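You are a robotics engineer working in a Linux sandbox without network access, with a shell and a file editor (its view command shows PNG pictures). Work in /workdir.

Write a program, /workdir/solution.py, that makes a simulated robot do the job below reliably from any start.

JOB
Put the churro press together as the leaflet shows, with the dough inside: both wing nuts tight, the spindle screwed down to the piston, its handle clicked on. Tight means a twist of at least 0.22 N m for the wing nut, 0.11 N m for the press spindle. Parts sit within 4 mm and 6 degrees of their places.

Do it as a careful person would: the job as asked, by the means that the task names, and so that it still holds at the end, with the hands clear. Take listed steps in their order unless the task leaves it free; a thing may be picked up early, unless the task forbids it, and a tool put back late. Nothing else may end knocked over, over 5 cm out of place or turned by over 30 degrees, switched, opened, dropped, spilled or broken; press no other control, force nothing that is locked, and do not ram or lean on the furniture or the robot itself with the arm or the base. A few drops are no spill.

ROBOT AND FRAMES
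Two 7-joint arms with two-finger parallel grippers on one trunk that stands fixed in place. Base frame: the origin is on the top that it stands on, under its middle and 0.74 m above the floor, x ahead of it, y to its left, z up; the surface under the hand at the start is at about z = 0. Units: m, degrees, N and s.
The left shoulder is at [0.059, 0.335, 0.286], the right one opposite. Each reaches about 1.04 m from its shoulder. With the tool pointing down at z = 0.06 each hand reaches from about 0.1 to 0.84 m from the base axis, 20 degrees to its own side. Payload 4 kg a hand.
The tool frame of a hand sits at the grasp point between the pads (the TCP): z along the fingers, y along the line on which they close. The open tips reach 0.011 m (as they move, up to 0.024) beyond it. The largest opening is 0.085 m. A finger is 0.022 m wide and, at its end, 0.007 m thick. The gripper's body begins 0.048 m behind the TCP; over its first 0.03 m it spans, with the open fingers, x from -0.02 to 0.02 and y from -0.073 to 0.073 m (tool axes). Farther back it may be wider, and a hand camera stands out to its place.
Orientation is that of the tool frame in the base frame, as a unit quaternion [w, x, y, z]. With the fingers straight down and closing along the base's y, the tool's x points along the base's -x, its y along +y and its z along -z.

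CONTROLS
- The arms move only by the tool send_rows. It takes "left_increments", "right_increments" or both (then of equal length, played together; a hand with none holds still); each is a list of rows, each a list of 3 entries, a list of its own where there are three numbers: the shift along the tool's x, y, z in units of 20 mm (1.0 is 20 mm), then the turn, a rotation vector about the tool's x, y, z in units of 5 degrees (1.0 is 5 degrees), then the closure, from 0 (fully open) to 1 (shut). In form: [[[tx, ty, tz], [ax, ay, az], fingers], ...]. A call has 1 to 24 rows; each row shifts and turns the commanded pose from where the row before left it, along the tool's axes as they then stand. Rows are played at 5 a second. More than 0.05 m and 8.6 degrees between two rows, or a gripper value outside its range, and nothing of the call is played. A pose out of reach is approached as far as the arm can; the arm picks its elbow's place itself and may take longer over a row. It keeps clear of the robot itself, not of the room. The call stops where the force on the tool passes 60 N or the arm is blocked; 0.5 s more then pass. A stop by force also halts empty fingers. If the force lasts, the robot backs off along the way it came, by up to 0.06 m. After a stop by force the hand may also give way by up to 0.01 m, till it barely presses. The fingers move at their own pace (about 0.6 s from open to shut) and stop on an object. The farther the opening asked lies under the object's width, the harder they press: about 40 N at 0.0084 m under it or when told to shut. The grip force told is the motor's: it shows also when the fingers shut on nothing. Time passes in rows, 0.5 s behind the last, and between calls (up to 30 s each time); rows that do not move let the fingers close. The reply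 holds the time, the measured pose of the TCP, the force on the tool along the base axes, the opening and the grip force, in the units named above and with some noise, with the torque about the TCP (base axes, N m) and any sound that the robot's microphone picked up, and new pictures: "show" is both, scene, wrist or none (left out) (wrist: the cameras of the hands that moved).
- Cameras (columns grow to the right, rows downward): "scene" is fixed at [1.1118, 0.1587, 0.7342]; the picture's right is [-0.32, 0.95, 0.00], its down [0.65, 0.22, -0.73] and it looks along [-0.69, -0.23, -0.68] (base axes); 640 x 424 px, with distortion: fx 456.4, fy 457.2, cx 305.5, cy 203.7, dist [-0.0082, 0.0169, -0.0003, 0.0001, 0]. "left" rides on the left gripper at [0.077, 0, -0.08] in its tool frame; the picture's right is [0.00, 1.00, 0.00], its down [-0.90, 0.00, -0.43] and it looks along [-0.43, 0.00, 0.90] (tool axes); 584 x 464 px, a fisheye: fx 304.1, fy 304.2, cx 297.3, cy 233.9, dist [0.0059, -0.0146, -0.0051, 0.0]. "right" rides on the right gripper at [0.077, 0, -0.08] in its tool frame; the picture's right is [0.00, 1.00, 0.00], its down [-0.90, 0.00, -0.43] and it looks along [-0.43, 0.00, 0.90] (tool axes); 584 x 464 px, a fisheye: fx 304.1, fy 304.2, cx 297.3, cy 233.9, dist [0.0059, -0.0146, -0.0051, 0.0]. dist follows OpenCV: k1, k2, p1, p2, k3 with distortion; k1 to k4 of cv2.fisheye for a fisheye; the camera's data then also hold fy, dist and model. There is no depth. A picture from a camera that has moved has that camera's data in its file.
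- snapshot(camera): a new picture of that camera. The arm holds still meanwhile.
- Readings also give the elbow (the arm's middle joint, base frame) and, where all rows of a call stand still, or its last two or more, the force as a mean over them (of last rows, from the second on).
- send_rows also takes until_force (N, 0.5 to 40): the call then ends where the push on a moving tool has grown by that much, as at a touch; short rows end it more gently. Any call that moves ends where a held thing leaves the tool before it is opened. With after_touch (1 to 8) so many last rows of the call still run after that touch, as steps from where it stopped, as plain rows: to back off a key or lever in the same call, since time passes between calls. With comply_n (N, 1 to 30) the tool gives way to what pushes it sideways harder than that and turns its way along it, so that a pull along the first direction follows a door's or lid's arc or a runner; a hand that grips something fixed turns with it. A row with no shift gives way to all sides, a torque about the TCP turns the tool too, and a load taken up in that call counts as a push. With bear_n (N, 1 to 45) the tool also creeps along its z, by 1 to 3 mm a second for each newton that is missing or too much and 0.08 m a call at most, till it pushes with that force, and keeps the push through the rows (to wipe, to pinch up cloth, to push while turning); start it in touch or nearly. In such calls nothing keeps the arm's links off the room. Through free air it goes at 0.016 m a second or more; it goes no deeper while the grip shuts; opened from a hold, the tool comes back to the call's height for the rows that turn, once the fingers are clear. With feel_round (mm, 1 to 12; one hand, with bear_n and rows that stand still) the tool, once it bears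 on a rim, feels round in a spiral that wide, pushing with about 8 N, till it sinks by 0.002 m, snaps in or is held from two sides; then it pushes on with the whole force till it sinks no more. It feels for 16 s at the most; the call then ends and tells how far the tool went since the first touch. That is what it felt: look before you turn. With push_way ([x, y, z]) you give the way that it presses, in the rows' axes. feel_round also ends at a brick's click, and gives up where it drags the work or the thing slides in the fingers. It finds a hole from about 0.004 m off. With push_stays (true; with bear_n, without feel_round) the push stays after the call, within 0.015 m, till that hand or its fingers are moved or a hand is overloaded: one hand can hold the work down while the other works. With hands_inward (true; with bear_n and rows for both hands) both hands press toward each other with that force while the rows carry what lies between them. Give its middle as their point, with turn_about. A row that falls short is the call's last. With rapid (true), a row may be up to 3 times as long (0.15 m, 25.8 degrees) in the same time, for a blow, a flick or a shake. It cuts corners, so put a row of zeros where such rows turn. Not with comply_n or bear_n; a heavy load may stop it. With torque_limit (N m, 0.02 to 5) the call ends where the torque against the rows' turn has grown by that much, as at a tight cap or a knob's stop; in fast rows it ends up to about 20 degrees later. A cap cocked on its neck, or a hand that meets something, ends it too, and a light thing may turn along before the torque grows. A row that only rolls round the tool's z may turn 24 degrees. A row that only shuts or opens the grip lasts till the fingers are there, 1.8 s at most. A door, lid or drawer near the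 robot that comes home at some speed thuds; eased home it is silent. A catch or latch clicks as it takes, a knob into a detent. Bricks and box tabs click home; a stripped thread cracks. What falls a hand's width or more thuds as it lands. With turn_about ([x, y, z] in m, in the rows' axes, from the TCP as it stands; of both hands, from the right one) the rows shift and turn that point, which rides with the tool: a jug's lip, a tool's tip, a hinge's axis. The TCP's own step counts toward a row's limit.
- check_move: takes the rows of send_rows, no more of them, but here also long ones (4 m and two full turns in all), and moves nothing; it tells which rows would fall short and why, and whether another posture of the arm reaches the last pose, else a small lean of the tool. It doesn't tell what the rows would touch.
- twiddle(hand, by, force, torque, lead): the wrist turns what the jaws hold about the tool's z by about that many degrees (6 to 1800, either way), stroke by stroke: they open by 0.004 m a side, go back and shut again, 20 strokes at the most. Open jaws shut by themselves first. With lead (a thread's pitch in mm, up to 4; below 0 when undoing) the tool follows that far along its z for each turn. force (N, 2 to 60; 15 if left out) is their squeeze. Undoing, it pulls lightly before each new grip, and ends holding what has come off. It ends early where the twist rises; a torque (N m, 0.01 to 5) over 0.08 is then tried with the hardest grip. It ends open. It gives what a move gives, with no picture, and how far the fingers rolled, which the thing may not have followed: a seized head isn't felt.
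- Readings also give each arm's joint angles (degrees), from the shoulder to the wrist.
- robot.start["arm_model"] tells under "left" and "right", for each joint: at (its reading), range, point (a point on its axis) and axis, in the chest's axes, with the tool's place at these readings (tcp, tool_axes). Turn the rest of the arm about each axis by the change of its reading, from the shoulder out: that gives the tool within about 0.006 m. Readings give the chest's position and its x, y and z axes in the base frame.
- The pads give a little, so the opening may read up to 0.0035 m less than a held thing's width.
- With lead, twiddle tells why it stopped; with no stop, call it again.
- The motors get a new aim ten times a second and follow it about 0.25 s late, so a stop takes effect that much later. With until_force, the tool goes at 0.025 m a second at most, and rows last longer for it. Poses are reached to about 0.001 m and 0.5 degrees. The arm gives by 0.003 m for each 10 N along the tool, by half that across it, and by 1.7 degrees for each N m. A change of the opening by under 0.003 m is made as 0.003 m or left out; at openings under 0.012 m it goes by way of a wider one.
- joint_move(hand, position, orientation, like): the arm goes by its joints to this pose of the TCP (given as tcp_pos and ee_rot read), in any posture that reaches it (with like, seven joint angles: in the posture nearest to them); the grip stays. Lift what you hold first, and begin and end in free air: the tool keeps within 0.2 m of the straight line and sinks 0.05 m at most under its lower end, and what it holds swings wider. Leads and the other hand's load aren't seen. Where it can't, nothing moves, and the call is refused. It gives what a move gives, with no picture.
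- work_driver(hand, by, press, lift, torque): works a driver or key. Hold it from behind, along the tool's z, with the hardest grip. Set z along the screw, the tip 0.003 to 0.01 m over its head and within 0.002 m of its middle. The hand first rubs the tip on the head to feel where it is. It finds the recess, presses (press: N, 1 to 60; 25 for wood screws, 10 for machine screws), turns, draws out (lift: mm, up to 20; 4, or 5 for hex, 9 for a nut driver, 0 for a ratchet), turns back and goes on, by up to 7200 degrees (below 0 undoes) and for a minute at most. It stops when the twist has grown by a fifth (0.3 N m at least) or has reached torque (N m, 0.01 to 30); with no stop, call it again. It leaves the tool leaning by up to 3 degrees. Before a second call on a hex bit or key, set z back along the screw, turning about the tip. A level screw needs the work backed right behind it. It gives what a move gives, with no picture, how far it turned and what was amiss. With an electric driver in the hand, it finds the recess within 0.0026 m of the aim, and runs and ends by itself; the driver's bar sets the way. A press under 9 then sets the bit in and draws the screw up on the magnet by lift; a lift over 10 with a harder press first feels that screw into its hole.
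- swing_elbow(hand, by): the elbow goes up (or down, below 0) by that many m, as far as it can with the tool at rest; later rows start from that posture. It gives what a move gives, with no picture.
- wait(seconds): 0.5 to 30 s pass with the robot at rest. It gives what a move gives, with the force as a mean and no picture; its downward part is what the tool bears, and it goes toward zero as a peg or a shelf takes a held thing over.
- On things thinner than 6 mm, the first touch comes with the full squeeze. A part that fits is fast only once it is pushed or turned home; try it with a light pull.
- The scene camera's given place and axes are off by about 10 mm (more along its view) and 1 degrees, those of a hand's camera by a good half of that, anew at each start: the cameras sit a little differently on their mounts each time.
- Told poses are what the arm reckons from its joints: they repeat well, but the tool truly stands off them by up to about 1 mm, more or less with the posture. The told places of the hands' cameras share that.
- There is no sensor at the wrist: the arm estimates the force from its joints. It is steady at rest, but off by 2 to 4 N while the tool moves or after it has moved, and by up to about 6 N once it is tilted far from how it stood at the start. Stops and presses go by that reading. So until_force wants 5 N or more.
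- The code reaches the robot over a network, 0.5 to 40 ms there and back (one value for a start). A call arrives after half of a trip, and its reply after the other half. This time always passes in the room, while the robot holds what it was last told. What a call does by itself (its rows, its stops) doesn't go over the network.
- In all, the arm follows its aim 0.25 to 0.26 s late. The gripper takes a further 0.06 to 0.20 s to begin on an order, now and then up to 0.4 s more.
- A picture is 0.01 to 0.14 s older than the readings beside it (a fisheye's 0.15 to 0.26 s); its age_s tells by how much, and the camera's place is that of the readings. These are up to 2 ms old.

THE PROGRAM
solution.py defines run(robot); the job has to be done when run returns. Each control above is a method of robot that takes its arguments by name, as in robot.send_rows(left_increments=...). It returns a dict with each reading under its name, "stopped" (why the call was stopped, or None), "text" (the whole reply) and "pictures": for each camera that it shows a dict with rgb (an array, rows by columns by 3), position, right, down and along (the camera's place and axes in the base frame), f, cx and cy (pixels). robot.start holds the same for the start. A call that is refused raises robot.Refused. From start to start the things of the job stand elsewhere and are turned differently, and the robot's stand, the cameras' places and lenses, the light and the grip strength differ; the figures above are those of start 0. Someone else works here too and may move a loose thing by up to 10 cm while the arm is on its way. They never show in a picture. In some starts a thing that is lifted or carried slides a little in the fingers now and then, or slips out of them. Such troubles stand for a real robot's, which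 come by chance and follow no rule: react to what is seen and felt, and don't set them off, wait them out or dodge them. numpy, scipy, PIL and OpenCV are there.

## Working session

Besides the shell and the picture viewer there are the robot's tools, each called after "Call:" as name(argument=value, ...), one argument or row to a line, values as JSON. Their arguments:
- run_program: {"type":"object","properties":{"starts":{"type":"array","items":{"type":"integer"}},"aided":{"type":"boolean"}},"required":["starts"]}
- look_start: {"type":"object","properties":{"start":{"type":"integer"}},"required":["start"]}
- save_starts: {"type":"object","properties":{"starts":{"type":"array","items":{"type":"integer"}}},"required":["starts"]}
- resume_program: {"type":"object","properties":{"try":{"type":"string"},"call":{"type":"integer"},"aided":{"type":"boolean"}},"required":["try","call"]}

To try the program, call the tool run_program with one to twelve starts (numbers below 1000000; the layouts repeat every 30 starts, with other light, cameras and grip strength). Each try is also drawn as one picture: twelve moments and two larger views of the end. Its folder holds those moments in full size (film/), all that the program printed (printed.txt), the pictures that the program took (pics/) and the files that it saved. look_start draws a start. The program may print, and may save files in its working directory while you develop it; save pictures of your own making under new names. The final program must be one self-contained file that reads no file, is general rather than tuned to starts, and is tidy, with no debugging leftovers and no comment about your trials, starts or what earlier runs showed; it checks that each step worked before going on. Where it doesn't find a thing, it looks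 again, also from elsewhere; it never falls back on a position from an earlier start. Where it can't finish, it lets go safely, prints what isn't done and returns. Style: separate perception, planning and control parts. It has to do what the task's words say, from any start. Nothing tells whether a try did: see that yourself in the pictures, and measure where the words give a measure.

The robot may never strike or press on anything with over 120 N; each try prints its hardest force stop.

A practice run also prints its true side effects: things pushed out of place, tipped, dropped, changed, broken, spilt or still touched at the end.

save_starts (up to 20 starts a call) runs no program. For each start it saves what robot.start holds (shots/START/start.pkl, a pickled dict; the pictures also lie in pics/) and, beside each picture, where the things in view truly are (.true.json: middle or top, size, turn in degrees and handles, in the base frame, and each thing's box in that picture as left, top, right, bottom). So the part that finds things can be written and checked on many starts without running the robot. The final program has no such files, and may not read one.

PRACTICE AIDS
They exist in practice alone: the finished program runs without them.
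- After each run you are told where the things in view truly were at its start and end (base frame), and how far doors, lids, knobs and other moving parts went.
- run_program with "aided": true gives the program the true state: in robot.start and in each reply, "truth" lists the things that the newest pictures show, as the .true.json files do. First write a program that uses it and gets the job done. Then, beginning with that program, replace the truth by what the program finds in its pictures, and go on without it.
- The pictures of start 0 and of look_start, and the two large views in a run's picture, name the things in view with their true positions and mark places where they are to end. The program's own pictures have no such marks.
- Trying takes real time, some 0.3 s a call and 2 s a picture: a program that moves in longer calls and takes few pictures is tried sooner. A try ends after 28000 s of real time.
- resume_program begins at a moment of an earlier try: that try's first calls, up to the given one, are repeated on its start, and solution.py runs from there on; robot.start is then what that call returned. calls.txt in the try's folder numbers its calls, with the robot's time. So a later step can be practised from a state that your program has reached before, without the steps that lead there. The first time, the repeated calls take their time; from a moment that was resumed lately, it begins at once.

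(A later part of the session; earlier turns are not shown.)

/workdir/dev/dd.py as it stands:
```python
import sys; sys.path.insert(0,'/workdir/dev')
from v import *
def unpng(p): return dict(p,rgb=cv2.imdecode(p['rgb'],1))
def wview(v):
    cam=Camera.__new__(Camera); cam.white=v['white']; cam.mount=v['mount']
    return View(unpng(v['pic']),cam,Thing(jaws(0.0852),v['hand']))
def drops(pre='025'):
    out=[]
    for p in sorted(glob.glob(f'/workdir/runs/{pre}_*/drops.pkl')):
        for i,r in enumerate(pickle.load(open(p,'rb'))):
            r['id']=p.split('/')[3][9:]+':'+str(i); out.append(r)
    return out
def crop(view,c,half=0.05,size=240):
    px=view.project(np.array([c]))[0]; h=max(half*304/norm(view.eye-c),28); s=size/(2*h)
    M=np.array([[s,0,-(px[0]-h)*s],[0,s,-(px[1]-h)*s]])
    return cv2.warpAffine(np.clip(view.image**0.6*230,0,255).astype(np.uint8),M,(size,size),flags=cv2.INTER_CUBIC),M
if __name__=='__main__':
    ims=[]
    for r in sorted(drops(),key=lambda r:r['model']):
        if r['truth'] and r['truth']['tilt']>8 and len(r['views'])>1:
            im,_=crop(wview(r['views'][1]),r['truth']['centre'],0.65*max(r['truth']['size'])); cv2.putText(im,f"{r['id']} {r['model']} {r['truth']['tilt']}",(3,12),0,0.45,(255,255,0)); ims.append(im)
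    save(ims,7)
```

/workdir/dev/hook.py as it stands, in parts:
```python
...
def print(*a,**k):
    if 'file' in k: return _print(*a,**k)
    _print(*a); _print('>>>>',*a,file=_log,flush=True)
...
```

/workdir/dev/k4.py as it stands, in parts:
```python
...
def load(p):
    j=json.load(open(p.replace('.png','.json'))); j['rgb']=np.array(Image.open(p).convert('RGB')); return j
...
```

```bash
cd /workdir; cat dev/inject.py dev/tumble.py dev/fast.py dev/cfg.py dev/hook.py; ls runs/038_start90
```

```text
# ---- practice only: opens the fingers at a given row of a carry ----
_play0=Arm.play
def _play(self,poses,**o):
    k=_S.get('drop')
    if k is None or not self.load: return _play0(self,poses,**o)
    if o: k=0; poses=[self.aim]*3
    if k>=len(poses): _S['drop']=k-len(poses); return _play0(self,poses,**o)
    _S['drop']=None; poses=poses[:k+3]
    while len(poses)>24: _play0(self,poses[:10]); poses=poses[10:]; k-=10
    rows=self.rows(poses); self.gap=min(FULL_GAP,self.reading('finger_gap')+0.02)
    for r in list(rows.values())[0][k:]: r[2]=float(np.clip(1-self.gap/FULL_GAP,0,1))
    self.link.call('send_rows',**rows); self.aim=poses[-1]; lost,self.load=self.held[0],None; self.rest(3); _w('      DROP at',(poses[min(k,len(poses)-1)][:3,3]*1e3).round())
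    raise Slipped(lost)
Arm.play=_play


# ---- practice only: drops parts from a tilted hand ----
_take0=Job.take
def _take(self,part):
    way=_take0(self,part); k=PARTS.index(part)
    if 'rng' not in _S:
        _S['rng']=np.random.default_rng(int(self.scenes[0].picture['rgb'].sum())+SEED); _S['todo']=set(_S['rng'].choice(CHOICE,HOW_MANY,replace=False).tolist()); _w('      TODO',_S['todo'])
    if k not in _S['todo']: return way
    _S['todo'].discard(k); rng=_S['rng']; arm=self.arm
    if rng.random()<PLAIN: _S['drop']=int(rng.integers(1,6) if rng.random()<0.65 else rng.integers(6,26)); return way
    lf=[t for t in self.link.robot.start['truth'] if t['name']=='leaflet']; obst=self.bench.things()+[Thing(LEAFLET,shift(*t['centre'][:2])@turn('z',t['yaw'])) for t in lf]
    self.travel(at_height(arm.aim,0.16+0.04*(part.model is BARREL)))
    arm.raise_elbow()
    for _ in range(200):
        a=rng.uniform(0,6.3); r=np.radians(rng.uniform(60,85))*np.array([np.cos(a),np.sin(a),0]); goal=shift(*rng.uniform(-0.03,0.03,2))@arm.aim@nudge([0,0,0,*r]); poses=straight(arm.aim,goal)
        if min(room_between([Thing(gripper(0.06),p)],obst) for p in poses[::-3])>0.02 and surfaces([Thing(gripper(0.06),goal)])[:,2].min()>0.05 and norm(arm.reach.to_wrist(goal))<0.58 and arm.can_follow(poses): break
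    back=arm.aim; arm.follow(poses); lost=arm.held[0]; arm.let_go(FULL_GAP); arm.rest(4); arm.follow(straight(arm.aim,back)); _w('      DROP tilted at',(lost.place*1e3).round())
    raise Slipped(lost)
Job.take=_take


# ---- fast mode: no screwing, no click ----
for _p in PARTS:
    if _p.pitch: object.__setattr__(_p,'seat',_p.release)
    if _p.model is HANDLE:
        for _k in ('entry','release','seat'): object.__setattr__(_p,_k,getattr(_p,_k)+10.3)
def _screw(self,part): self.arm.let_go(open_gap(part))
Job.screw=_screw
Job.click=lambda self,part:None

SEED,CHOICE,HOW_MANY,PLAIN=5,[0,1,2,3,4,5,6,7,8],5,1.0


# ---- development hook (not part of the final program) ----
import sys, pickle, time, traceback
_N={'churro press stand':STAND,'star nozzle':NOZZLE,'press barrel':BARREL,'churro dough plug':DOUGH,'press piston':PISTON,'press crossbar':CROSSBAR,'wing nut':NUT,'press spindle':SPINDLE,'press handle':HANDLE}
_NM={SPINDLE_HOLDER:'holder',STAND:'stand',NOZZLE:'nozzle',BARREL:'barrel',DOUGH:'dough',PISTON:'piston',CROSSBAR:'crossbar',NUT:'nut',SPINDLE:'spindle',HANDLE:'handle'}
_S=dict(truth=[],n=0,fits=[],pics={},t=0)
_log=open('log.txt','w')
def _w(*a): print(*a,file=_log,flush=True)
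def _where(k=3):
    fs=[f.name for f in traceback.extract_stack()[:-2] if f.name not in('<genexpr>','<listcomp>','<lambda>','_call','_fit','run','_run','<module>')]
    return '.'.join(fs[-k:])
_call0=Link.call
def _call(self,control,**a):
    r=_call0(self,control,**a); _S['n']+=1
    if r.get('truth') is not None: _S['truth']=r['truth']
    side=a.get('hand') or a.get('camera') or ('left' if 'left_increments' in a else 'right'); l=self.readings
    if side=='scene' or control=='check_move': _w(_S['n'],control,side,r['text'][:150] if control=='check_move' else ''); return r
    T=frame(l[side+'_tcp_pos'],Rotation.from_quat(np.roll(l[side+'_ee_rot'],-1)).as_matrix())
    rows=a.get(side+'_increments'); opt=' '.join(f'{k}={v}' for k,v in a.items() if k in('until_force','bear_n','feel_round','torque_limit'))
    extra=' | '.join(x for x in r['text'].split('\n') if x.startswith('heard') or 'first touch' in x)
    if control!='snapshot':
        _w(f"{_S['n']} t{l['time_s']:.0f} {side[0].upper()} {_where()} {control if control!='send_rows' else len(rows)} {opt} p{(T[:3,3]*1e3).round(1).tolist()} y{yaw_of(T):.0f} J7 {l[side+'_joint angles'][6]:.0f} J3 {l[side+'_joint angles'][2]:.0f} e{l[side+'_elbow'][2]:.2f} F{l[side+'_contact_force']} T{l[side+'_torque'][2]} g{l[side+'_finger_gap']*1e3:.1f}/{l[side+'_grasp_force']}",(r['stopped'] or '')[:110],extra)
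    else: _w(_S['n'],'snapshot',side,_where(2))
    return r
Link.call=_call
_fit0=fit
def _fit(thing,view,others,slack):
    if _S.get('quiet'): return _fit0(thing,view,others,slack)
    out=_fit0(thing,view,others,slack); w=_where(2); m=thing.model
    tr=[t for t in _S['truth'] if _N.get(t['name']) is m]; e=''; tp=None
    if tr:
        c=carry(out.pose,(0,0,m.height/2)); t=min(tr,key=lambda t:norm(c-t['centre'])); tp=t
        e=f"err{((c[:2]-t['centre'][:2])*1e3).round(1).tolist()} z{out.place[2]*1e3-t['foot_top_z'][0]*1e3:.1f} yaw{wrap(2*(heading(out.pose)-t['yaw']))/2 if not m.is_round else 0:.1f} ttilt{t['tilt']}"
    if 'search' not in w or out.worth>0.5:
        d=inv(thing.pose)@out.pose
        _w(f"      fit {w} {_NM[m]} q{out.worth:.2f} at{(out.place*1e3).round(1).tolist()} h{heading(out.pose):.1f} tilt{slant(out.pose):.1f} moved{(d[:3,3]*1e3).round(1).tolist()} {e}")
    key=id(view.picture['rgb'])
    if key not in _S['pics']: _S['pics'][key]=(_S['n'],view.picture)
    _S['fits'].append(dict(n=_S['pics'][key][0],where=w,model=_NM[m],guess=thing.pose,pose=out.pose,worth=out.worth,slack=slack,mount=view.camera.mount.copy(),white=view.camera.white,
        hand=view.hand and view.hand.pose,gap=view.hand and 2*view.hand.model.shapes[3].low[1],others=[(_NM[o.model],o.pose) for o in others],truth=tp))
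    return out
fit=_fit
_cal0=calibrate
def calibrate(camera,sightings,bench):
    s,q=_cal0(camera,sightings,bench); m=camera.mount
    _w('      CAL',(s.place*1e3).round(1),round(heading(s.pose),1),'q%.2f'%q,(m[:3,3]*1e3).round(1),(Rotation.from_matrix(m[:3,:3]).as_rotvec()*1e3).round(1)); return s,q
_choose0=Job.choose
def _choose(self,found):
    p=_choose0(self,found)
    _w(f'      PLAN {p.side} cost {p.cost:.1f} of {len(found)} best {min(x.cost for x in found):.1f} tilt {180-slant(p.tool):.0f} yaw {yaw_of(p.tool):.0f} at {(p.tool[:3,3]*1e3).round()}', f'way {p.way_round}' if isinstance(p,Plan) else f'w{p.grip.width} over {p.taking is not None and round(slant(inv(p.grip.hold)@p.taking))} set {p.setting is not None and (round(180-slant(p.setting)),round(slant(p.setting@inv(p.grip.hold))))}'); return p
Job.choose=_choose
for _m,_a in ALL_ROUND.items(): _NM[_a]=_NM[_m]
def _vs(thing):
    m=[k for k,a in ALL_ROUND.items() if thing.model in(k,a)][0]; c=carry(thing.pose,middle_of(ALL_ROUND[m])); tr=[t for t in _S['truth'] if _N.get(t['name']) is m]
    s=f"{_NM[m]} q{thing.worth:.2f} at {(c*1e3).round()} tilt {slant(thing.pose):.0f}"
    if tr: t=min(tr,key=lambda t:norm(c-t['centre'])); s+=f" TRUE tilt {t['tilt']} err {((c-t['centre'])*1e3).round(1)}"
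    return s
def _keep(kind,views,**k):
    _S.setdefault('kept',[]).append(dict(kind=kind,n=_S['n'],truth=_S['truth'],views=[dict(pic=dict(v.picture,rgb=cv2.imencode('.png',v.picture['rgb'])[1]),hand=v.hand and v.hand.pose,gap=v.hand and 2*v.hand.model.shapes[3].low[1],mount=v.camera.mount.copy(),white=v.camera.white) for v in views],**k))
    pickle.dump(_S['kept'],open('kept.pkl','wb'))
_sf0=search_fallen
def search_fallen(model,views,spots,others):
    t0=time.time(); _S['quiet']=1; t=_sf0(model,views,spots,others); _S['quiet']=0
    _w('      SEARCH',len(views),'views',len(spots),'tiles at',(spots.mean(0)*1e3).round(),'->',t and _vs(t),f'{time.time()-t0:.0f}s')
    _keep('search',views,model=_NM[model],spots=spots,others=[(_NM[o.model],o.pose) for o in others],pose=t and t.pose); return t
_fp0=fit_pinched
def fit_pinched(thing,tool,views,others):
    _S['quiet']=1; t=_fp0(thing,tool,views,others); _S['quiet']=0; d=apart(t.pose,thing.pose)
    _w('      PINCHED',_vs(t),f'moved {d[0]*1e3:.1f} {d[1]:.0f}'); _keep('pinched',views,model=_NM[thing.model],guess=thing.pose,tool=tool,giver_gap=2*others[0].model.shapes[3].low[1],pose=t.pose); return t
_ls0=Job.likely_spots
def _ls(self,part):
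    r=_ls0(self,part); _w('      SPOTS',[(x*1e3).round().astype(int).tolist() for x in r[:7]],'leaflet',[((l.place[:2]*1e3).round(),round(heading(l.pose))) for l in self.bench.fixtures.values()],[(t['name'][-8:],t['centre'],t.get('yaw') if t['name']=='leaflet' else t['tilt']) for t in _S['truth'] if t['name']=='leaflet' or _N.get(t['name']) is part.model]); return r
Job.likely_spots=_ls
_print=print
def print(*a,**k):
    if 'file' in k: return _print(*a,**k)
    _print(*a); _print('>>>>',*a,file=_log,flush=True)
_run0=run
def run(robot):
    t0=time.time()
    try: _run0(robot)
    except BaseException:
        _w(traceback.format_exc()); _print(traceback.format_exc()[-900:])
    pics={n:dict(p,rgb=cv2.imencode('.png',p['rgb'])[1]) for n,p in _S['pics'].values()}
    pickle.dump(dict(fits=_S['fits'],pics=pics),open('fits.pkl','wb')); _w('real',round(time.time()-t0))
calls.txt
film
film.png
fits.pkl
kept.pkl
log.txt
pics
printed.txt
solution.py
```

```bash
cd /workdir; for s in 90 119; do echo == $s; cat runs/038_start$s/printed.txt | head -40; grep -n -i "inject\|DROP" runs/038_start$s/log.txt | cut -c1-200 | head -12; done
```

```text
== 90
nozzle: it slipped out of the fingers
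nozzle: done
barrel: it slipped out of the fingers
barrel: done
dough: done
piston: it slipped out of the fingers
piston: done
crossbar: it slipped out of the fingers
crossbar: done
first wing nut: done
second wing nut: done
spindle: done
handle: it slipped out of the fingers
handle: done
59:      DROP at [ 375. -192.  262.]
171:      DROP at [550. -56. 254.]
247:      DROP at [552. -57. 222.]
290:      DROP at [629. 154. 218.]
539:      DROP at [556. 201. 172.]
== 119
nozzle: it slipped out of the fingers
nozzle: done
barrel: done
dough: it slipped out of the fingers
dough: done
piston: done
crossbar: it slipped out of the fingers
crossbar: done
first wing nut: done
second wing nut: done
spindle: it slipped out of the fingers
spindle: it is not seen in its place
spindle: done
handle: it slipped out of the fingers
handle: done
57:      DROP at [ 600. -170.  263.]
204:      DROP at [ 600. -285.  208.]
354:      DROP at [561. 255. 143.]
520:      DROP at [480. 357. 311.]
752:      DROP at [525.  21. 302.]
```

```bash
cd /workdir; for s in 116 108; do echo == $s; grep -n "DROP\|SEARCH\|SPOTS\|PLAN\|>>>>" runs/038_start$s/log.txt | tail -32 | cut -c1-210; done
```

```text
== 116
691:      SEARCH 3 views 4 tiles at [ 216. -177.    4.] -> None 8s
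716:      SEARCH 3 views 4 tiles at [ 117. -108.    4.] -> None 11s
737:      SEARCH 2 views 4 tiles at [  72. -198.    4.] -> None 4s
743:      SEARCH 0 views 4 tiles at [  90. -285.    4.] -> None 0s
749:      SEARCH 0 views 4 tiles at [ 302. -174.    4.] -> None 0s
772:      SEARCH 3 views 4 tiles at [302. -34.   4.] -> None 8s
794:      SEARCH 3 views 4 tiles at [302. 106.   4.] -> None 11s
815:      SEARCH 3 views 4 tiles at [ 442. -174.    4.] -> None 12s
833:      SEARCH 3 views 4 tiles at [442. 106.   4.] -> None 8s
858:      SEARCH 3 views 4 tiles at [ 582. -174.    4.] -> None 11s
880:      SEARCH 3 views 4 tiles at [582. -34.   4.] -> None 17s
898:      SEARCH 3 views 4 tiles at [582. 106.   4.] -> None 10s
899:>>>> piston: it is nowhere to be seen
991:>>>> piston: it is not on a tray
1000:      SPOTS [[442, -34], [348, 159], [235, -121], [216, -177], [117, -108], [72, -198], [90, -285]] leaflet [(array([221., 189.]), 48)] [('s piston', [0.438, -0.045, 0.16], 54)]
1018:      SEARCH 3 views 24 tiles at [442. -35.  81.] -> None 46s
1036:      SEARCH 3 views 4 tiles at [348. 159.   4.] -> None 12s
1061:      SEARCH 3 views 4 tiles at [ 235. -121.    4.] -> None 8s
1087:      SEARCH 3 views 4 tiles at [ 216. -177.    4.] -> None 7s
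1112:      SEARCH 3 views 4 tiles at [ 117. -108.    4.] -> None 11s
1133:      SEARCH 2 views 4 tiles at [  72. -198.    4.] -> None 5s
1139:      SEARCH 0 views 4 tiles at [  90. -285.    4.] -> None 0s
1145:      SEARCH 0 views 4 tiles at [ 302. -174.    4.] -> None 0s
1168:      SEARCH 3 views 4 tiles at [302. -34.   4.] -> None 7s
1190:      SEARCH 3 views 4 tiles at [302. 106.   4.] -> None 13s
1212:      SEARCH 3 views 4 tiles at [ 442. -174.    4.] -> None 9s
1230:      SEARCH 3 views 4 tiles at [442. 106.   4.] -> None 11s
1252:      SEARCH 3 views 4 tiles at [ 582. -174.    4.] -> None 12s
1271:      SEARCH 3 views 4 tiles at [582. -34.   4.] -> None 13s
1289:      SEARCH 3 views 4 tiles at [582. 106.   4.] -> None 11s
1290:>>>> piston: it is nowhere to be seen
1294:>>>> Giving up: the piston could not be fitted. Not done: piston, crossbar, first wing nut, second wing nut, spindle, handle
== 108
586:>>>> spindle: it is not where it was
595:      SPOTS [[210, 148], [177, 211], [135, 183], [143, 228], [111, 252], [102, 45], [390, 177]] leaflet [(array([ 245., -249.]), 138), (array([143., 228.]), 165)] [(' spindle', [0.11, 0.05, 0.013], 78), ('l
606:      SEARCH 3 views 4 tiles at [210. 148.   4.] -> spindle q0.57 at [208. 163.  16.] tilt 89 TRUE tilt 78 err [ 97.6 113.3   2.6] 32s
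617:      SEARCH 3 views 4 tiles at [177. 211.   4.] -> spindle q0.58 at [230. 136.  15.] tilt 95 TRUE tilt 78 err [119.6  85.5   1.5] 20s
628:      SEARCH 3 views 4 tiles at [135. 183.   4.] -> spindle q0.55 at [210. 164.  17.] tilt 104 TRUE tilt 78 err [100.1 114.2   4.3] 33s
636:      SEARCH 1 views 4 tiles at [143. 228.   4.] -> spindle q0.61 at [174. 174.  41.] tilt 115 TRUE tilt 78 err [ 64.  124.1  27.6] 3s
642:      SEARCH 0 views 4 tiles at [111. 252.   4.] -> None 0s
647:      PLAN right cost 8.4 of 40 best 8.4 tilt 10 yaw -36 at [156. 187.  66.] w11.7 over 105 set False
653:>>>> spindle: it is not where it was
662:      SPOTS [[148, 193], [143, 228], [111, 255], [210, 148], [102, 45], [420, -180], [451, 76]] leaflet [(array([ 245., -249.]), 138), (array([143., 228.]), 165)] [(' spindle', [0.11, 0.05, 0.013], 78), ('l
674:      SEARCH 3 views 4 tiles at [148. 193.   4.] -> None 14s
683:      SEARCH 1 views 4 tiles at [143. 228.   4.] -> spindle q0.71 at [182. 168.  56.] tilt 92 TRUE tilt 78 err [ 72.4 118.2  42.9] 5s
700:      PLAN right cost 8.8 of 40 best 8.8 tilt 2 yaw -47 at [170. 180.  71.] w11.7 over 90 set False
709:>>>> spindle: the fingers closed to 0.0 mm
718:      SPOTS [[158, 195], [143, 228], [210, 148], [111, 252], [102, 45], [393, 180], [451, 76]] leaflet [(array([ 245., -249.]), 138), (array([143., 228.]), 165)] [(' spindle', [0.11, 0.05, 0.013], 78), ('le
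729:      SEARCH 3 views 4 tiles at [158. 195.   4.] -> spindle q0.56 at [230. 143.  18.] tilt 99 TRUE tilt 78 err [119.5  92.6   5.3] 19s
737:      SEARCH 1 views 4 tiles at [143. 228.   4.] -> spindle q0.68 at [177. 172.  40.] tilt 66 TRUE tilt 78 err [ 66.8 121.7  26.6] 8s
756:      PLAN right cost 18.8 of 40 best 17.9 tilt 9 yaw -39 at [192. 160.  51.] w11.7 over 75 set False
762:>>>> spindle: it is not where it was
771:      SPOTS [[203, 152], [158, 195], [143, 228], [114, 252], [102, 45], [396, 186], [522, -288]] leaflet [(array([ 245., -249.]), 138), (array([143., 228.]), 165)] [(' spindle', [0.11, 0.05, 0.013], 78), ('
783:      SEARCH 3 views 4 tiles at [203. 152.   4.] -> None 10s
795:      SEARCH 3 views 4 tiles at [158. 195.   4.] -> None 15s
804:      SEARCH 1 views 4 tiles at [143. 228.   4.] -> spindle q0.64 at [167. 178.  46.] tilt 155 TRUE tilt 78 err [ 57.1 128.2  32.9] 3s
848:>>>> spindle: neither hand gets at it
858:      SPOTS [[161, 164], [203, 152], [177, 211], [143, 228], [111, 252], [102, 45], [-105, -3]] leaflet [(array([ 245., -249.]), 138), (array([143., 228.]), 165)] [(' spindle', [0.11, 0.05, 0.013], 78), ('l
870:      SEARCH 3 views 4 tiles at [161. 164.   4.] -> None 20s
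882:      SEARCH 3 views 4 tiles at [203. 152.   4.] -> None 10s
894:      SEARCH 3 views 4 tiles at [177. 211.   4.] -> None 13s
903:      SEARCH 1 views 4 tiles at [143. 228.   4.] -> spindle q0.67 at [198. 166.  35.] tilt 63 TRUE tilt 78 err [ 88.  116.2  21.8] 5s
919:      PLAN right cost 19.5 of 40 best 8.0 tilt 12 yaw -61 at [191. 177.  44.] w11.7 over 91 set False
921:>>>> spindle: the right hand fell short
925:>>>> Giving up: the spindle could not be fitted. Not done: spindle, handle
```

View /workdir/runs/038_start116/film.png

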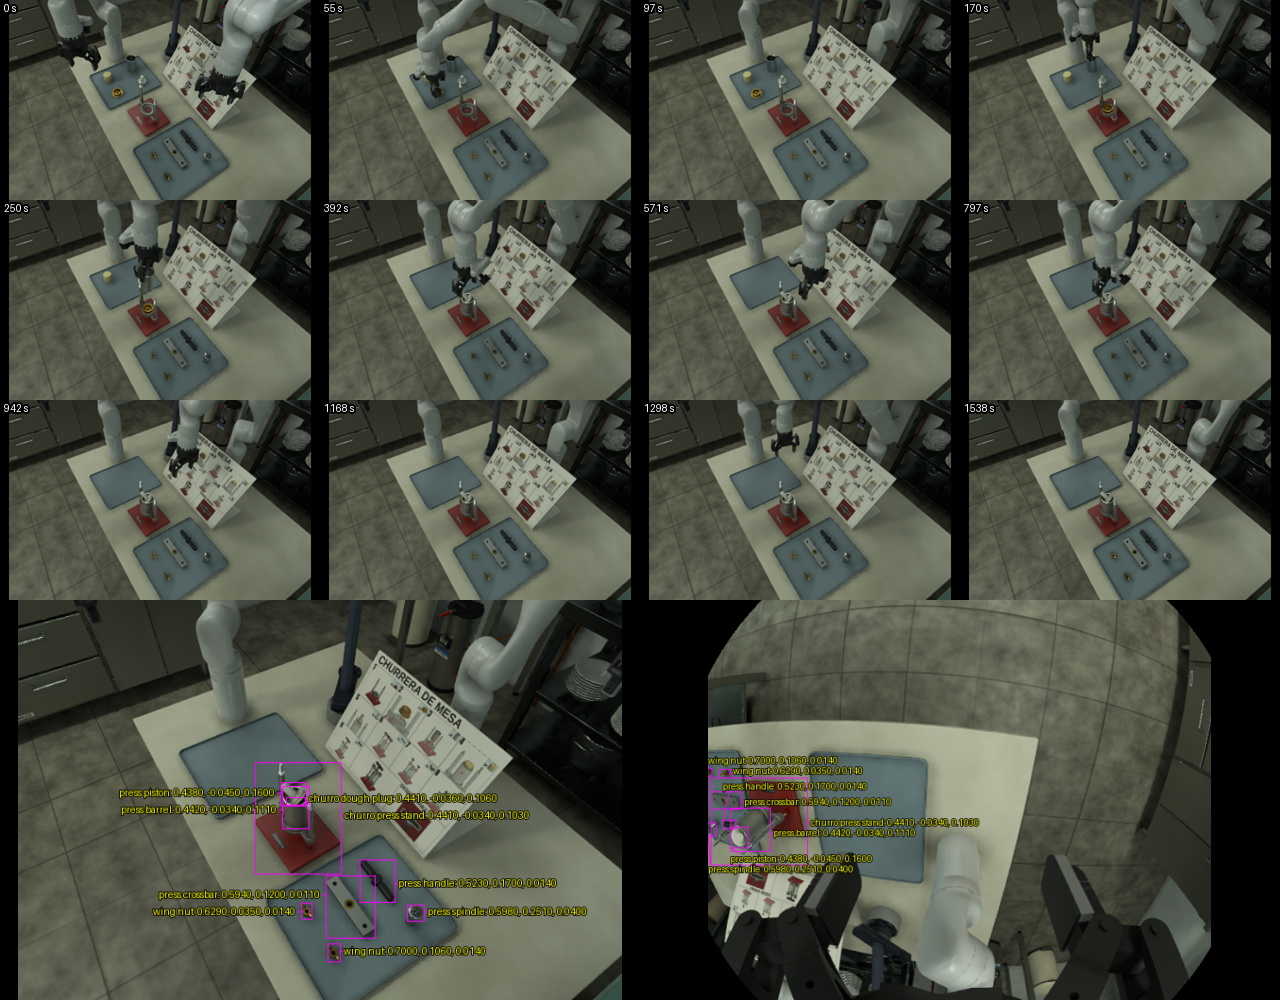

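View /workdir/runs/038_start108/film.png

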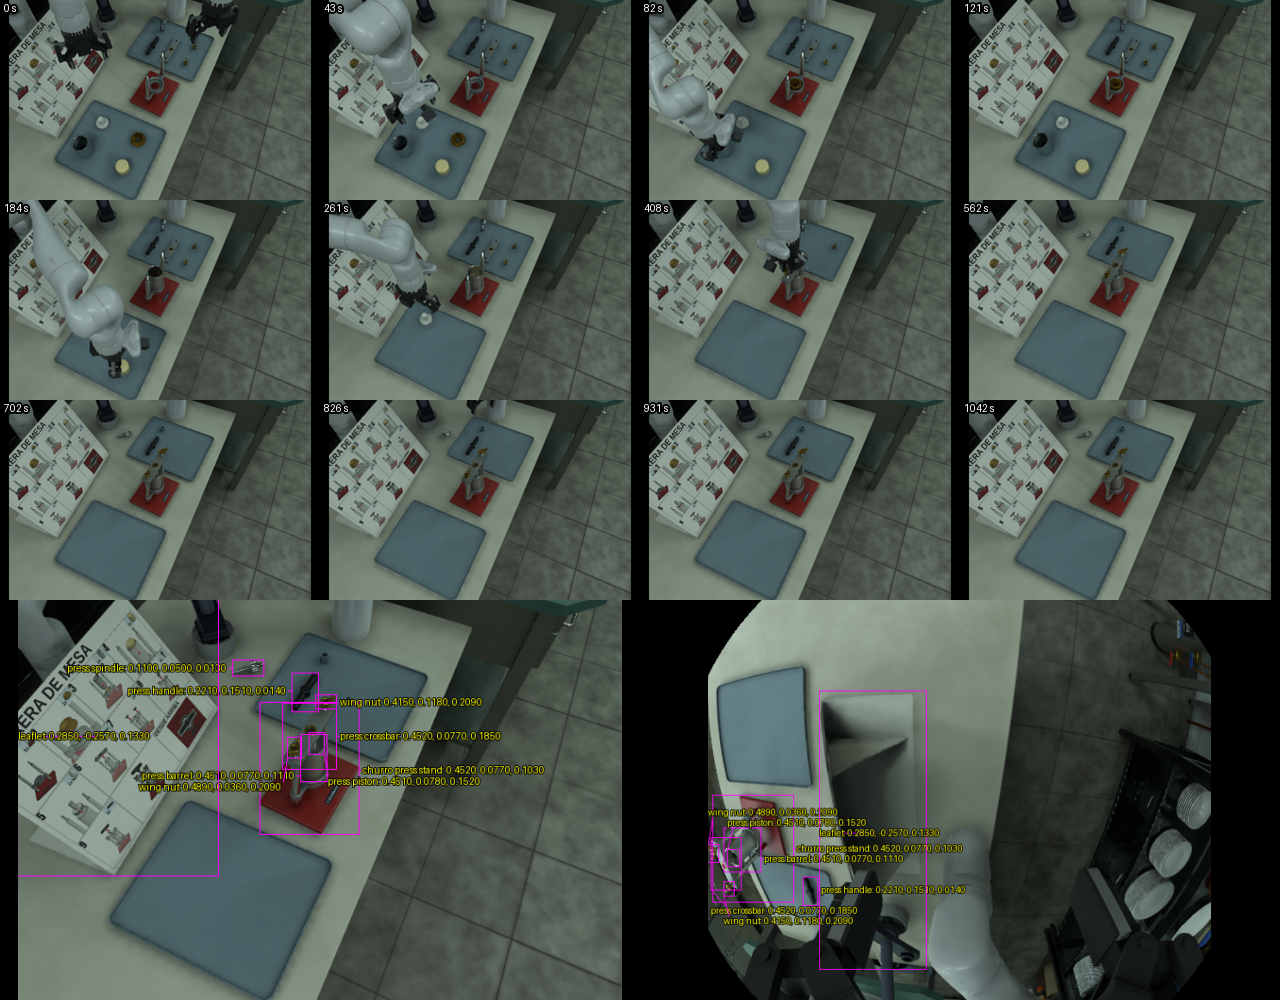

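```bash
cd /workdir; cat dev/k1.py dev/k2.py; grep -n "DROP\|SEARCH\|SPOTS\|PLAN\|>>>>" runs/038_start108/log.txt | awk -F: '$1>500 && $1<590' | cut -c1-230
```

```text
from dd import *
K=pickle.load(open(sys.argv[1]+'/kept.pkl','rb')); c=np.array(eval(sys.argv[2])); ims=[]
for i,r in enumerate(K):
    print(i,r['kind'],r['model'],r['n'])
for i in map(int,sys.argv[3:]):
    for v in K[i]['views']:
        im,_=crop(wview(v),c,0.07,400); ims.append(im)
sheet(ims,3)
from dd import *
NM={v:k for k,v in MODELS.items()}
K=pickle.load(open(sys.argv[1]+'/kept.pkl','rb')); ims=[]
for i in map(int,sys.argv[2:]):
    r=K[i]; views=[wview(v) for v in r['views']]; model=ALL_ROUND[MODELS[r['model']]]; others=[Thing(MODELS[n],p) for n,p in r['others']]; spots=r['spots']
    print('others',[n for n,p in r['others']], [v.eye.round(2) for v in views])
    poses=[pose for view in views for pose in distinct(model,[e for spot in spots for e in propose_fallen(model,view,spot)],8+len(spots))]
    fits=sorted([fit_to_all(model,p,views,others) for p in poses],key=lambda e:-e[0])
    for sc,t in fits[:5]: print(round(sc),'q%.2f'%t.worth,(carry(t.pose,middle_of(model))*1e3).round(),round(slant(t.pose)),is_plausible(t,views,others))
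    for sc,t in fits[:1]:
        sc,t=polish(model,t.pose,views,others); print('pol',round(sc),'q%.2f'%t.worth,(carry(t.pose,middle_of(model))*1e3).round(),round(slant(t.pose)),is_plausible(t,views,others),lowest(model,t.pose))
        ims+=[overlay(v,t,others,400) for v in views]
sheet(ims,3)
521:>>>> second wing nut: done
524:      PLAN right cost 1.9 of 29 best 1.9 tilt 8 yaw 165 at [144. 228.  74.] way 210
534:      PLAN right cost 1.8 of 36 best 1.8 tilt 0 yaw 165 at [143. 228.  73.] way 270
546:      DROP at [143. 228. 271.]
547:>>>> spindle: it slipped out of the fingers
555:      SPOTS [[177, 211], [143, 228], [132, 183], [111, 252], [102, 45], [420, -180], [451, 76]] leaflet [(array([ 245., -249.]), 138), (array([143., 228.]), 165)] [(' spindle', [0.11, 0.05, 0.013], 78), ('leaflet', [0.285, -0.
567:      SEARCH 3 views 4 tiles at [177. 211.   4.] -> None 33s
576:      SEARCH 1 views 4 tiles at [143. 228.   4.] -> spindle q0.67 at [184. 167.  33.] tilt 62 TRUE tilt 78 err [ 74.3 116.9  20.1] 14s
580:      PLAN right cost 12.8 of 40 best 12.7 tilt 13 yaw -35 at [194. 158.  42.] w11.7 over 91 set False
586:>>>> spindle: it is not where it was
```

```bash
cd /workdir; for s in 95 101; do echo == $s; grep -n "DROP\|SEARCH\|PLAN\|>>>>\|fit .*pick_up\|PINCHED" runs/038_start$s/log.txt | tail -42 | cut -c1-200; done
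```

```text
== 95
185:>>>> piston: it slipped out of the fingers
224:      SEARCH 3 views 4 tiles at [267. -89.   4.] -> piston q0.85 at [269. -88.  28.] tilt 1 TRUE tilt 0 err [-0.5 -1.6  0.2] 39s
227:      PLAN left cost 0.0 of 40 best 0.0 tilt 0 yaw 151 at [269. -88.  60.] w17.7 over False set False
232:      fit retrieve.pick_up piston q0.84 at[268.4, -87.0, 4.1] h-149.4 tilt0.7 moved[-0.1, -0.3, -0.5] 
262:>>>> piston: done
275:      PLAN left cost 0.2 of 14 best 0.2 tilt 0 yaw -141 at [629. 167.  30.] way 180
287:      PLAN left cost 0.2 of 14 best 0.2 tilt 0 yaw -141 at [629. 167.  30.] way 180
299:      DROP at [629. 167. 256.]
300:>>>> crossbar: it slipped out of the fingers
323:      SEARCH 3 views 4 tiles at [572. 110.   4.] -> crossbar q0.97 at [630. 165.  11.] tilt 0 TRUE tilt 0 err [-0.1 -2.5 -0.3] 80s
331:      PLAN left cost 0.6 of 30 best 0.0 tilt 0 yaw 38 at [630. 164.  29.] w29.9 over False set False
337:      fit retrieve.pick_up crossbar q1.00 at[630.4, 165.1, 3.6] h-141.9 tilt0.4 moved[-0.7, -0.3, 0.3] 
365:>>>> crossbar: done
367:      PLAN left cost 1.0 of 22 best 1.0 tilt 0 yaw -140 at [655.  79.  31.] way 90
375:      PLAN left cost 0.9 of 22 best 0.9 tilt 0 yaw -143 at [655.  79.  30.] way 90
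387:      DROP at [513.  41. 257.]
388:>>>> first wing nut: it slipped out of the fingers
430:      SEARCH 3 views 24 tiles at [459.  -2.  81.] -> nut q0.83 at [585.  15.   8.] tilt 88 TRUE tilt 90 err [-1.1 -2.1 -0.1] 417s
437:      PLAN right cost 28.2 of 17 best 28.2 tilt 11 yaw 176 at [603.   4.  31.] w12.5 over False set (49, 20)
443:      fit retrieve.pick_up nut q0.55 at[580.5, 10.8, 7.7] h127.7 tilt88.1 moved[-0.4, -0.2, 3.9] 
447:>>>> first wing nut: the fingers closed to 0.0 mm
472:      SEARCH 3 views 4 tiles at [577.   9.   4.] -> nut q0.84 at [583.  19.   9.] tilt 94 TRUE tilt 90 err [-1.1 -1.7  0.7] 75s
477:      PLAN left cost 34.9 of 29 best 32.2 tilt 30 yaw 173 at [606.  17.  34.] w12.5 over False set (51, 15)
482:      fit retrieve.pick_up nut q0.62 at[574.2, 15.0, 8.6] h-59.5 tilt94.2 moved[-0.6, 0.6, 0.2] 
485:>>>> first wing nut: the fingers met something on their way in
511:      SEARCH 3 views 4 tiles at [574.  15.   4.] -> nut q0.84 at [583.  19.   8.] tilt 94 TRUE tilt 90 err [-1.4 -1.7 -0.3] 42s
518:      PLAN right cost 35.6 of 24 best 32.6 tilt 17 yaw -15 at [601.   5.  29.] w12.5 over False set (49, 20)
524:      fit retrieve.pick_up nut q0.74 at[575.9, 17.2, 6.8] h120.5 tilt94.4 moved[1.8, -0.8, 3.0] 
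528:>>>> first wing nut: the fingers closed to 0.0 mm
554:      SEARCH 3 views 4 tiles at [574.  15.   4.] -> nut q0.85 at [572.  24.   7.] tilt 95 TRUE tilt 90 err [-1.4 -2.5 -0.9] 46s
560:      PLAN left cost 46.2 of 11 best 41.3 tilt 3 yaw 180 at [589.  15.  36.] w12.5 over False set (55, 25)
565:      fit retrieve.pick_up nut q0.73 at[564.3, 17.7, 9.3] h-51.3 tilt94.5 moved[1.0, -1.2, 0.4] 
569:>>>> first wing nut: the fingers closed to 0.0 mm
595:      SEARCH 3 views 4 tiles at [564.  18.   4.] -> nut q0.83 at [566.  30.   8.] tilt 83 TRUE tilt 90 err [-0.7 -1.7  0.4] 38s
601:      PLAN right cost 40.6 of 12 best 40.6 tilt 11 yaw 172 at [585.  20.  37.] w12.5 over False set (51, 15)
607:      fit retrieve.pick_up nut q0.64 at[557.7, 26.8, 5.9] h119.7 tilt83.1 moved[2.1, -0.6, 0.5] 
611:>>>> first wing nut: the fingers closed to 0.0 mm
637:      SEARCH 3 views 4 tiles at [558.  25.   4.] -> nut q0.83 at [563.  31.   7.] tilt 94 TRUE tilt 90 err [-1.5 -2.2 -0.5] 49s
643:      PLAN left cost 48.7 of 1 best 48.7 tilt 24 yaw 179 at [579.  32.  34.] w12.5 over False set (55, 25)
648:      fit retrieve.pick_up nut q0.75 at[554.2, 25.2, 7.4] h-53.4 tilt93.6 moved[-0.4, 0.6, -0.2] 
651:>>>> first wing nut: the fingers met something on their way in
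655:>>>> Giving up: the first wing nut could not be fitted. Not done: first wing nut, second wing nut, spindle, handle
== 101
257:      PLAN left cost 3.4 of 211 best 3.4 tilt 0 yaw 165 at [269. -83.  60.] way 195
264:      PLAN left cost 3.4 of 210 best 3.4 tilt 0 yaw 165 at [268. -84.  59.] way 195
295:>>>> piston: done
306:      PLAN left cost 0.0 of 13 best 0.0 tilt 0 yaw -136 at [628. 156.  30.] way 180
317:      PLAN left cost 0.0 of 13 best 0.0 tilt 0 yaw -136 at [628. 156.  30.] way 180
329:      DROP at [628. 156. 218.]
330:>>>> crossbar: it slipped out of the fingers
353:      SEARCH 3 views 4 tiles at [614. 138.   4.] -> crossbar q0.97 at [597. 186.  10.] tilt 179 TRUE tilt 180 err [-1.   0.8 -0.6] 78s
359:      PLAN left cost 21.8 of 6 best 21.8 tilt 15 yaw -136 at [637. 224.  31.] w29.9 over 165 set False
364:      fit retrieve.pick_up crossbar q1.00 at[596.3, 185.8, 17.6] h43.4 tilt179.3 moved[-0.5, -0.5, 0.3] 
376:      PINCHED crossbar q0.91 at [449.  -1. 449.] tilt 82 TRUE tilt 86 err [-1.  -1.  -0.9] moved 2.2 4
379:      PINCHED crossbar q0.89 at [449.  -1. 449.] tilt 83 TRUE tilt 86 err [-0.8 -1.1 -1. ] moved 0.4 1
411:>>>> crossbar: done
413:      PLAN right cost 2.4 of 22 best 1.6 tilt 8 yaw -135 at [661.  68.  32.] way 315
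422:      PLAN right cost 2.4 of 22 best 1.6 tilt 8 yaw -136 at [662.  67.  31.] way 315
465:>>>> first wing nut: done
469:      PLAN left cost 2.6 of 8 best 2.6 tilt 8 yaw -135 at [734. 137.  32.] way 150
478:      PLAN left cost 2.4 of 8 best 2.4 tilt 8 yaw -136 at [732. 140.  32.] way 150
482:>>>> second wing nut: it is not where it was
487:      PLAN left cost 3.6 of 8 best 2.4 tilt 8 yaw 44 at [732. 140.  32.] way 75
494:      PLAN left cost 0.9 of 13 best 0.9 tilt 0 yaw -137 at [681. 155.  30.] way 165
507:      DROP at [510.  31. 270.]
508:>>>> second wing nut: it slipped out of the fingers
549:      SEARCH 3 views 27 tiles at [500. -37.  96.] -> nut q0.89 at [552.  23.  10.] tilt 77 TRUE tilt 72 err [-0.4  0.5 -1.1] 376s
553:      PLAN left cost 49.0 of 1 best 49.0 tilt 16 yaw -141 at [541.  25.  42.] w12.5 over False set (55, 25)
558:      fit retrieve.pick_up nut q0.68 at[551.7, 30.4, 4.9] h157.9 tilt76.7 moved[-0.4, 3.6, 1.2] 
584:      SEARCH 3 views 4 tiles at [554.  32.   4.] -> nut q0.83 at [554.  25.   8.] tilt 2 TRUE tilt 0 err [-0.9  0.2 -1.9] 39s
588:      PLAN left cost 53.2 of 4 best 53.2 tilt 31 yaw -123 at [560.  34.  28.] w38 over False set (20, 10)
593:      fit retrieve.pick_up nut q0.84 at[551.9, 22.4, -2.2] h-33.2 tilt1.7 moved[-0.1, -3.3, -0.5] 
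602:>>>> second wing nut: it did not stay upright
623:      SEARCH 3 views 4 tiles at [554.  25.   4.] -> nut q0.88 at [555.  28.   8.] tilt 2 TRUE tilt 0 err [-0.5  0.6 -1.7] 56s
626:      PLAN left cost 26.9 of 11 best 26.9 tilt 33 yaw -130 at [535.  46.  32.] w12.5 over False set (24, 10)
631:      fit retrieve.pick_up nut q0.85 at[554.1, 26.6, -0.6] h138.5 tilt2.4 moved[-0.5, 0.7, 0.9] 
657:      SEARCH 3 views 4 tiles at [554.  27.   4.] -> nut q0.89 at [555.  27.  11.] tilt 26 TRUE tilt 29 err [-0.9  0.3 -2.1] 40s
659:>>>> second wing nut: neither hand gets at it
679:      SEARCH 3 views 4 tiles at [553.  24.   4.] -> nut q0.87 at [555.  27.  13.] tilt 28 TRUE tilt 29 err [-0.8  0.3  0.4] 47s
682:>>>> second wing nut: neither hand gets at it
702:      SEARCH 3 views 4 tiles at [553.  23.   4.] -> nut q0.87 at [555.  27.  11.] tilt 18 TRUE tilt 29 err [-0.8  0.2 -1.9] 42s
704:>>>> second wing nut: neither hand gets at it
723:      SEARCH 3 views 4 tiles at [554.  24.   4.] -> nut q0.84 at [556.  27.  12.] tilt 20 TRUE tilt 29 err [-0.2 -0.3 -1.4] 39s
728:>>>> second wing nut: neither hand gets at it
732:>>>> Giving up: the second wing nut could not be fitted. Not done: second wing nut, spindle, handle
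```

```bash
cd /workdir; cat dev/m3.py; cat dev/dd.py | head -60; python - <<'EOF'
import pickle
for s in (95,101,105,108,116):
    K=pickle.load(open(f'runs/038_start{s}/kept.pkl','rb'))
    print(s,[(i,r['model'],r['n'],len(r['views'])) for i,r in enumerate(K)][:16])
EOF
```

```text
"""rescue plans for the search results kept in runs"""
from dd import *; import data
NAMES={'star nozzle':'nozzle','press barrel':'barrel','churro dough plug':'dough','press piston':'piston','press crossbar':'crossbar','wing nut':'nut','press spindle':'spindle','press handle':'handle'}
def cases(runs,only=None):
    for run in runs:
        d,T=data.start(int(run.split('start')[1])%30)
        for r in pickle.load(open(f'/workdir/runs/{run}/kept.pkl','rb')):
            if r['kind']!='search' or r['pose'] is None or (only and r['model'] not in only): continue
            R={h:Reach(np.array(d['arm_model'][h]['point'][1])+d['chest position']) for h in SIDES}
            b=Bench([x.shoulder for x in R.values()]); b.stand=Thing(STAND,r['others'][0][1])
            for p,(n,pose) in zip(PARTS,r['others'][1:]): b.fitted[p]=inv(b.stand.pose)@pose
            part=PARTS[len(b.fitted)]; c=carry(r['pose'],middle_of(ALL_ROUND[part.model]))
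            b.loose=[Thing(MODELS[NAMES[t['name']]],shift(*t['centre'][:2],0.004)@turn('z',t['yaw'])) for t in r['truth'] if t['name'] in NAMES and t['centre'][2]<0.06 and norm(t['centre']-c)>0.012]
            lf=[t for t in T if t['name']=='leaflet'][0]; b.leaflet=[Thing(LEAFLET,shift(*lf['centre'][:2])@turn('z',lf['yaw']))]
            yield run,r,part,b,R
if __name__=='__main__':
  for run,r,part,b,R in cases(['031_start20','031_start26','031_start28'],sys.argv[1:]):
    t0=time.time(); c=[x for pose in ways_up(part,r['pose']) for x in rescues(part,pose,b,R)]; s=f"{run} {r['n']} {r['model']:8s} tilt {slant(r['pose']):3.0f} droop {np.degrees(np.arcsin(r['pose'][2,0])):.0f} n{len(c)}"
    if c:
        x=min(c,key=lambda x:x.cost); s+=f" {x.side} cost {x.cost:.1f} w{x.grip.width} tilt {180-slant(x.tool):.0f} askew {apart(x.tool,r['pose']@x.grip.hold)[1]:.0f} tipz {carry(x.tool,(0,0,tip_reach(x.grip.width*MM)))[2]*1e3:.0f}"
        if x.taking is not None: s+=f" OVER {slant(inv(x.grip.hold)@x.taking):.0f} lean {180-slant(x.taking):.0f}"
        if x.setting is not None: s+=f" SET tool {180-slant(x.setting):.0f} part {slant(x.setting@inv(x.grip.hold)):.0f} a{x.grip.hold[:3,2].round(1)}"
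    print(s,f"{time.time()-t0:.0f}s",flush=True)
import sys; sys.path.insert(0,'/workdir/dev')
from v import *
def unpng(p): return dict(p,rgb=cv2.imdecode(p['rgb'],1))
def wview(v):
    cam=Camera.__new__(Camera); cam.white=v['white']; cam.mount=v['mount']
    return View(unpng(v['pic']),cam,Thing(jaws(0.0852),v['hand']))
def drops(pre='025'):
    out=[]
    for p in sorted(glob.glob(f'/workdir/runs/{pre}_*/drops.pkl')):
        for i,r in enumerate(pickle.load(open(p,'rb'))):
            r['id']=p.split('/')[3][9:]+':'+str(i); out.append(r)
    return out
def crop(view,c,half=0.05,size=240):
    px=view.project(np.array([c]))[0]; h=max(half*304/norm(view.eye-c),28); s=size/(2*h)
    M=np.array([[s,0,-(px[0]-h)*s],[0,s,-(px[1]-h)*s]])
    return cv2.warpAffine(np.clip(view.image**0.6*230,0,255).astype(np.uint8),M,(size,size),flags=cv2.INTER_CUBIC),M
if __name__=='__main__':
    ims=[]
    for r in sorted(drops(),key=lambda r:r['model']):
        if r['truth'] and r['truth']['tilt']>8 and len(r['views'])>1:
            im,_=crop(wview(r['views'][1]),r['truth']['centre'],0.65*max(r['truth']['size'])); cv2.putText(im,f"{r['id']} {r['model']} {r['truth']['tilt']}",(3,12),0,0.45,(255,255,0)); ims.append(im)
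    save(ims,7)
95 [(0, 'piston', 122, 3), (1, 'crossbar', 175, 3), (2, 'nut', 240, 3), (3, 'nut', 268, 3), (4, 'nut', 293, 3), (5, 'nut', 321, 3), (6, 'nut', 347, 3), (7, 'nut', 375, 3)]
101 [(0, 'dough', 114, 3), (1, 'crossbar', 192, 3), (2, 'crossbar', 208, 2), (3, 'crossbar', 210, 3), (4, 'nut', 320, 3), (5, 'nut', 348, 3), (6, 'nut', 379, 3), (7, 'nut', 407, 3), (8, 'nut', 424, 3), (9, 'nut', 441, 3), (10, 'nut', 457, 3)]
105 [(0, 'barrel', 77, 3), (1, 'piston', 150, 3), (2, 'nut', 226, 3), (3, 'nut', 252, 3), (4, 'nut', 278, 3), (5, 'nut', 304, 3), (6, 'nut', 330, 3), (7, 'nut', 356, 3)]
108 [(0, 'barrel', 77, 3), (1, 'piston', 150, 3), (2, 'crossbar', 204, 3), (3, 'spindle', 314, 3), (4, 'spindle', 321, 1), (5, 'spindle', 344, 3), (6, 'spindle', 354, 3), (7, 'spindle', 364, 3), (8, 'spindle', 371, 1), (9, 'spindle', 376, 0), (10, 'spindle', 399, 3), (11, 'spindle', 406, 1), (12, 'spindle', 444, 3), (13, 'spindle', 451, 1), (14, 'spindle', 488, 3), (15, 'spindle', 498, 3)]
116 [(0, 'nozzle', 56, 3), (1, 'barrel', 108, 3), (2, 'piston', 204, 3), (3, 'piston', 214, 3), (4, 'piston', 224, 3), (5, 'piston', 234, 3), (6, 'piston', 244, 2), (7, 'piston', 249, 0), (8, 'piston', 254, 0), (9, 'piston', 263, 3), (10, 'piston', 273, 3), (11, 'piston', 283, 3), (12, 'piston', 293, 3), (13, 'piston', 303, 3), (14, 'piston', 313, 3), (15, 'piston', 325, 3)]
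```

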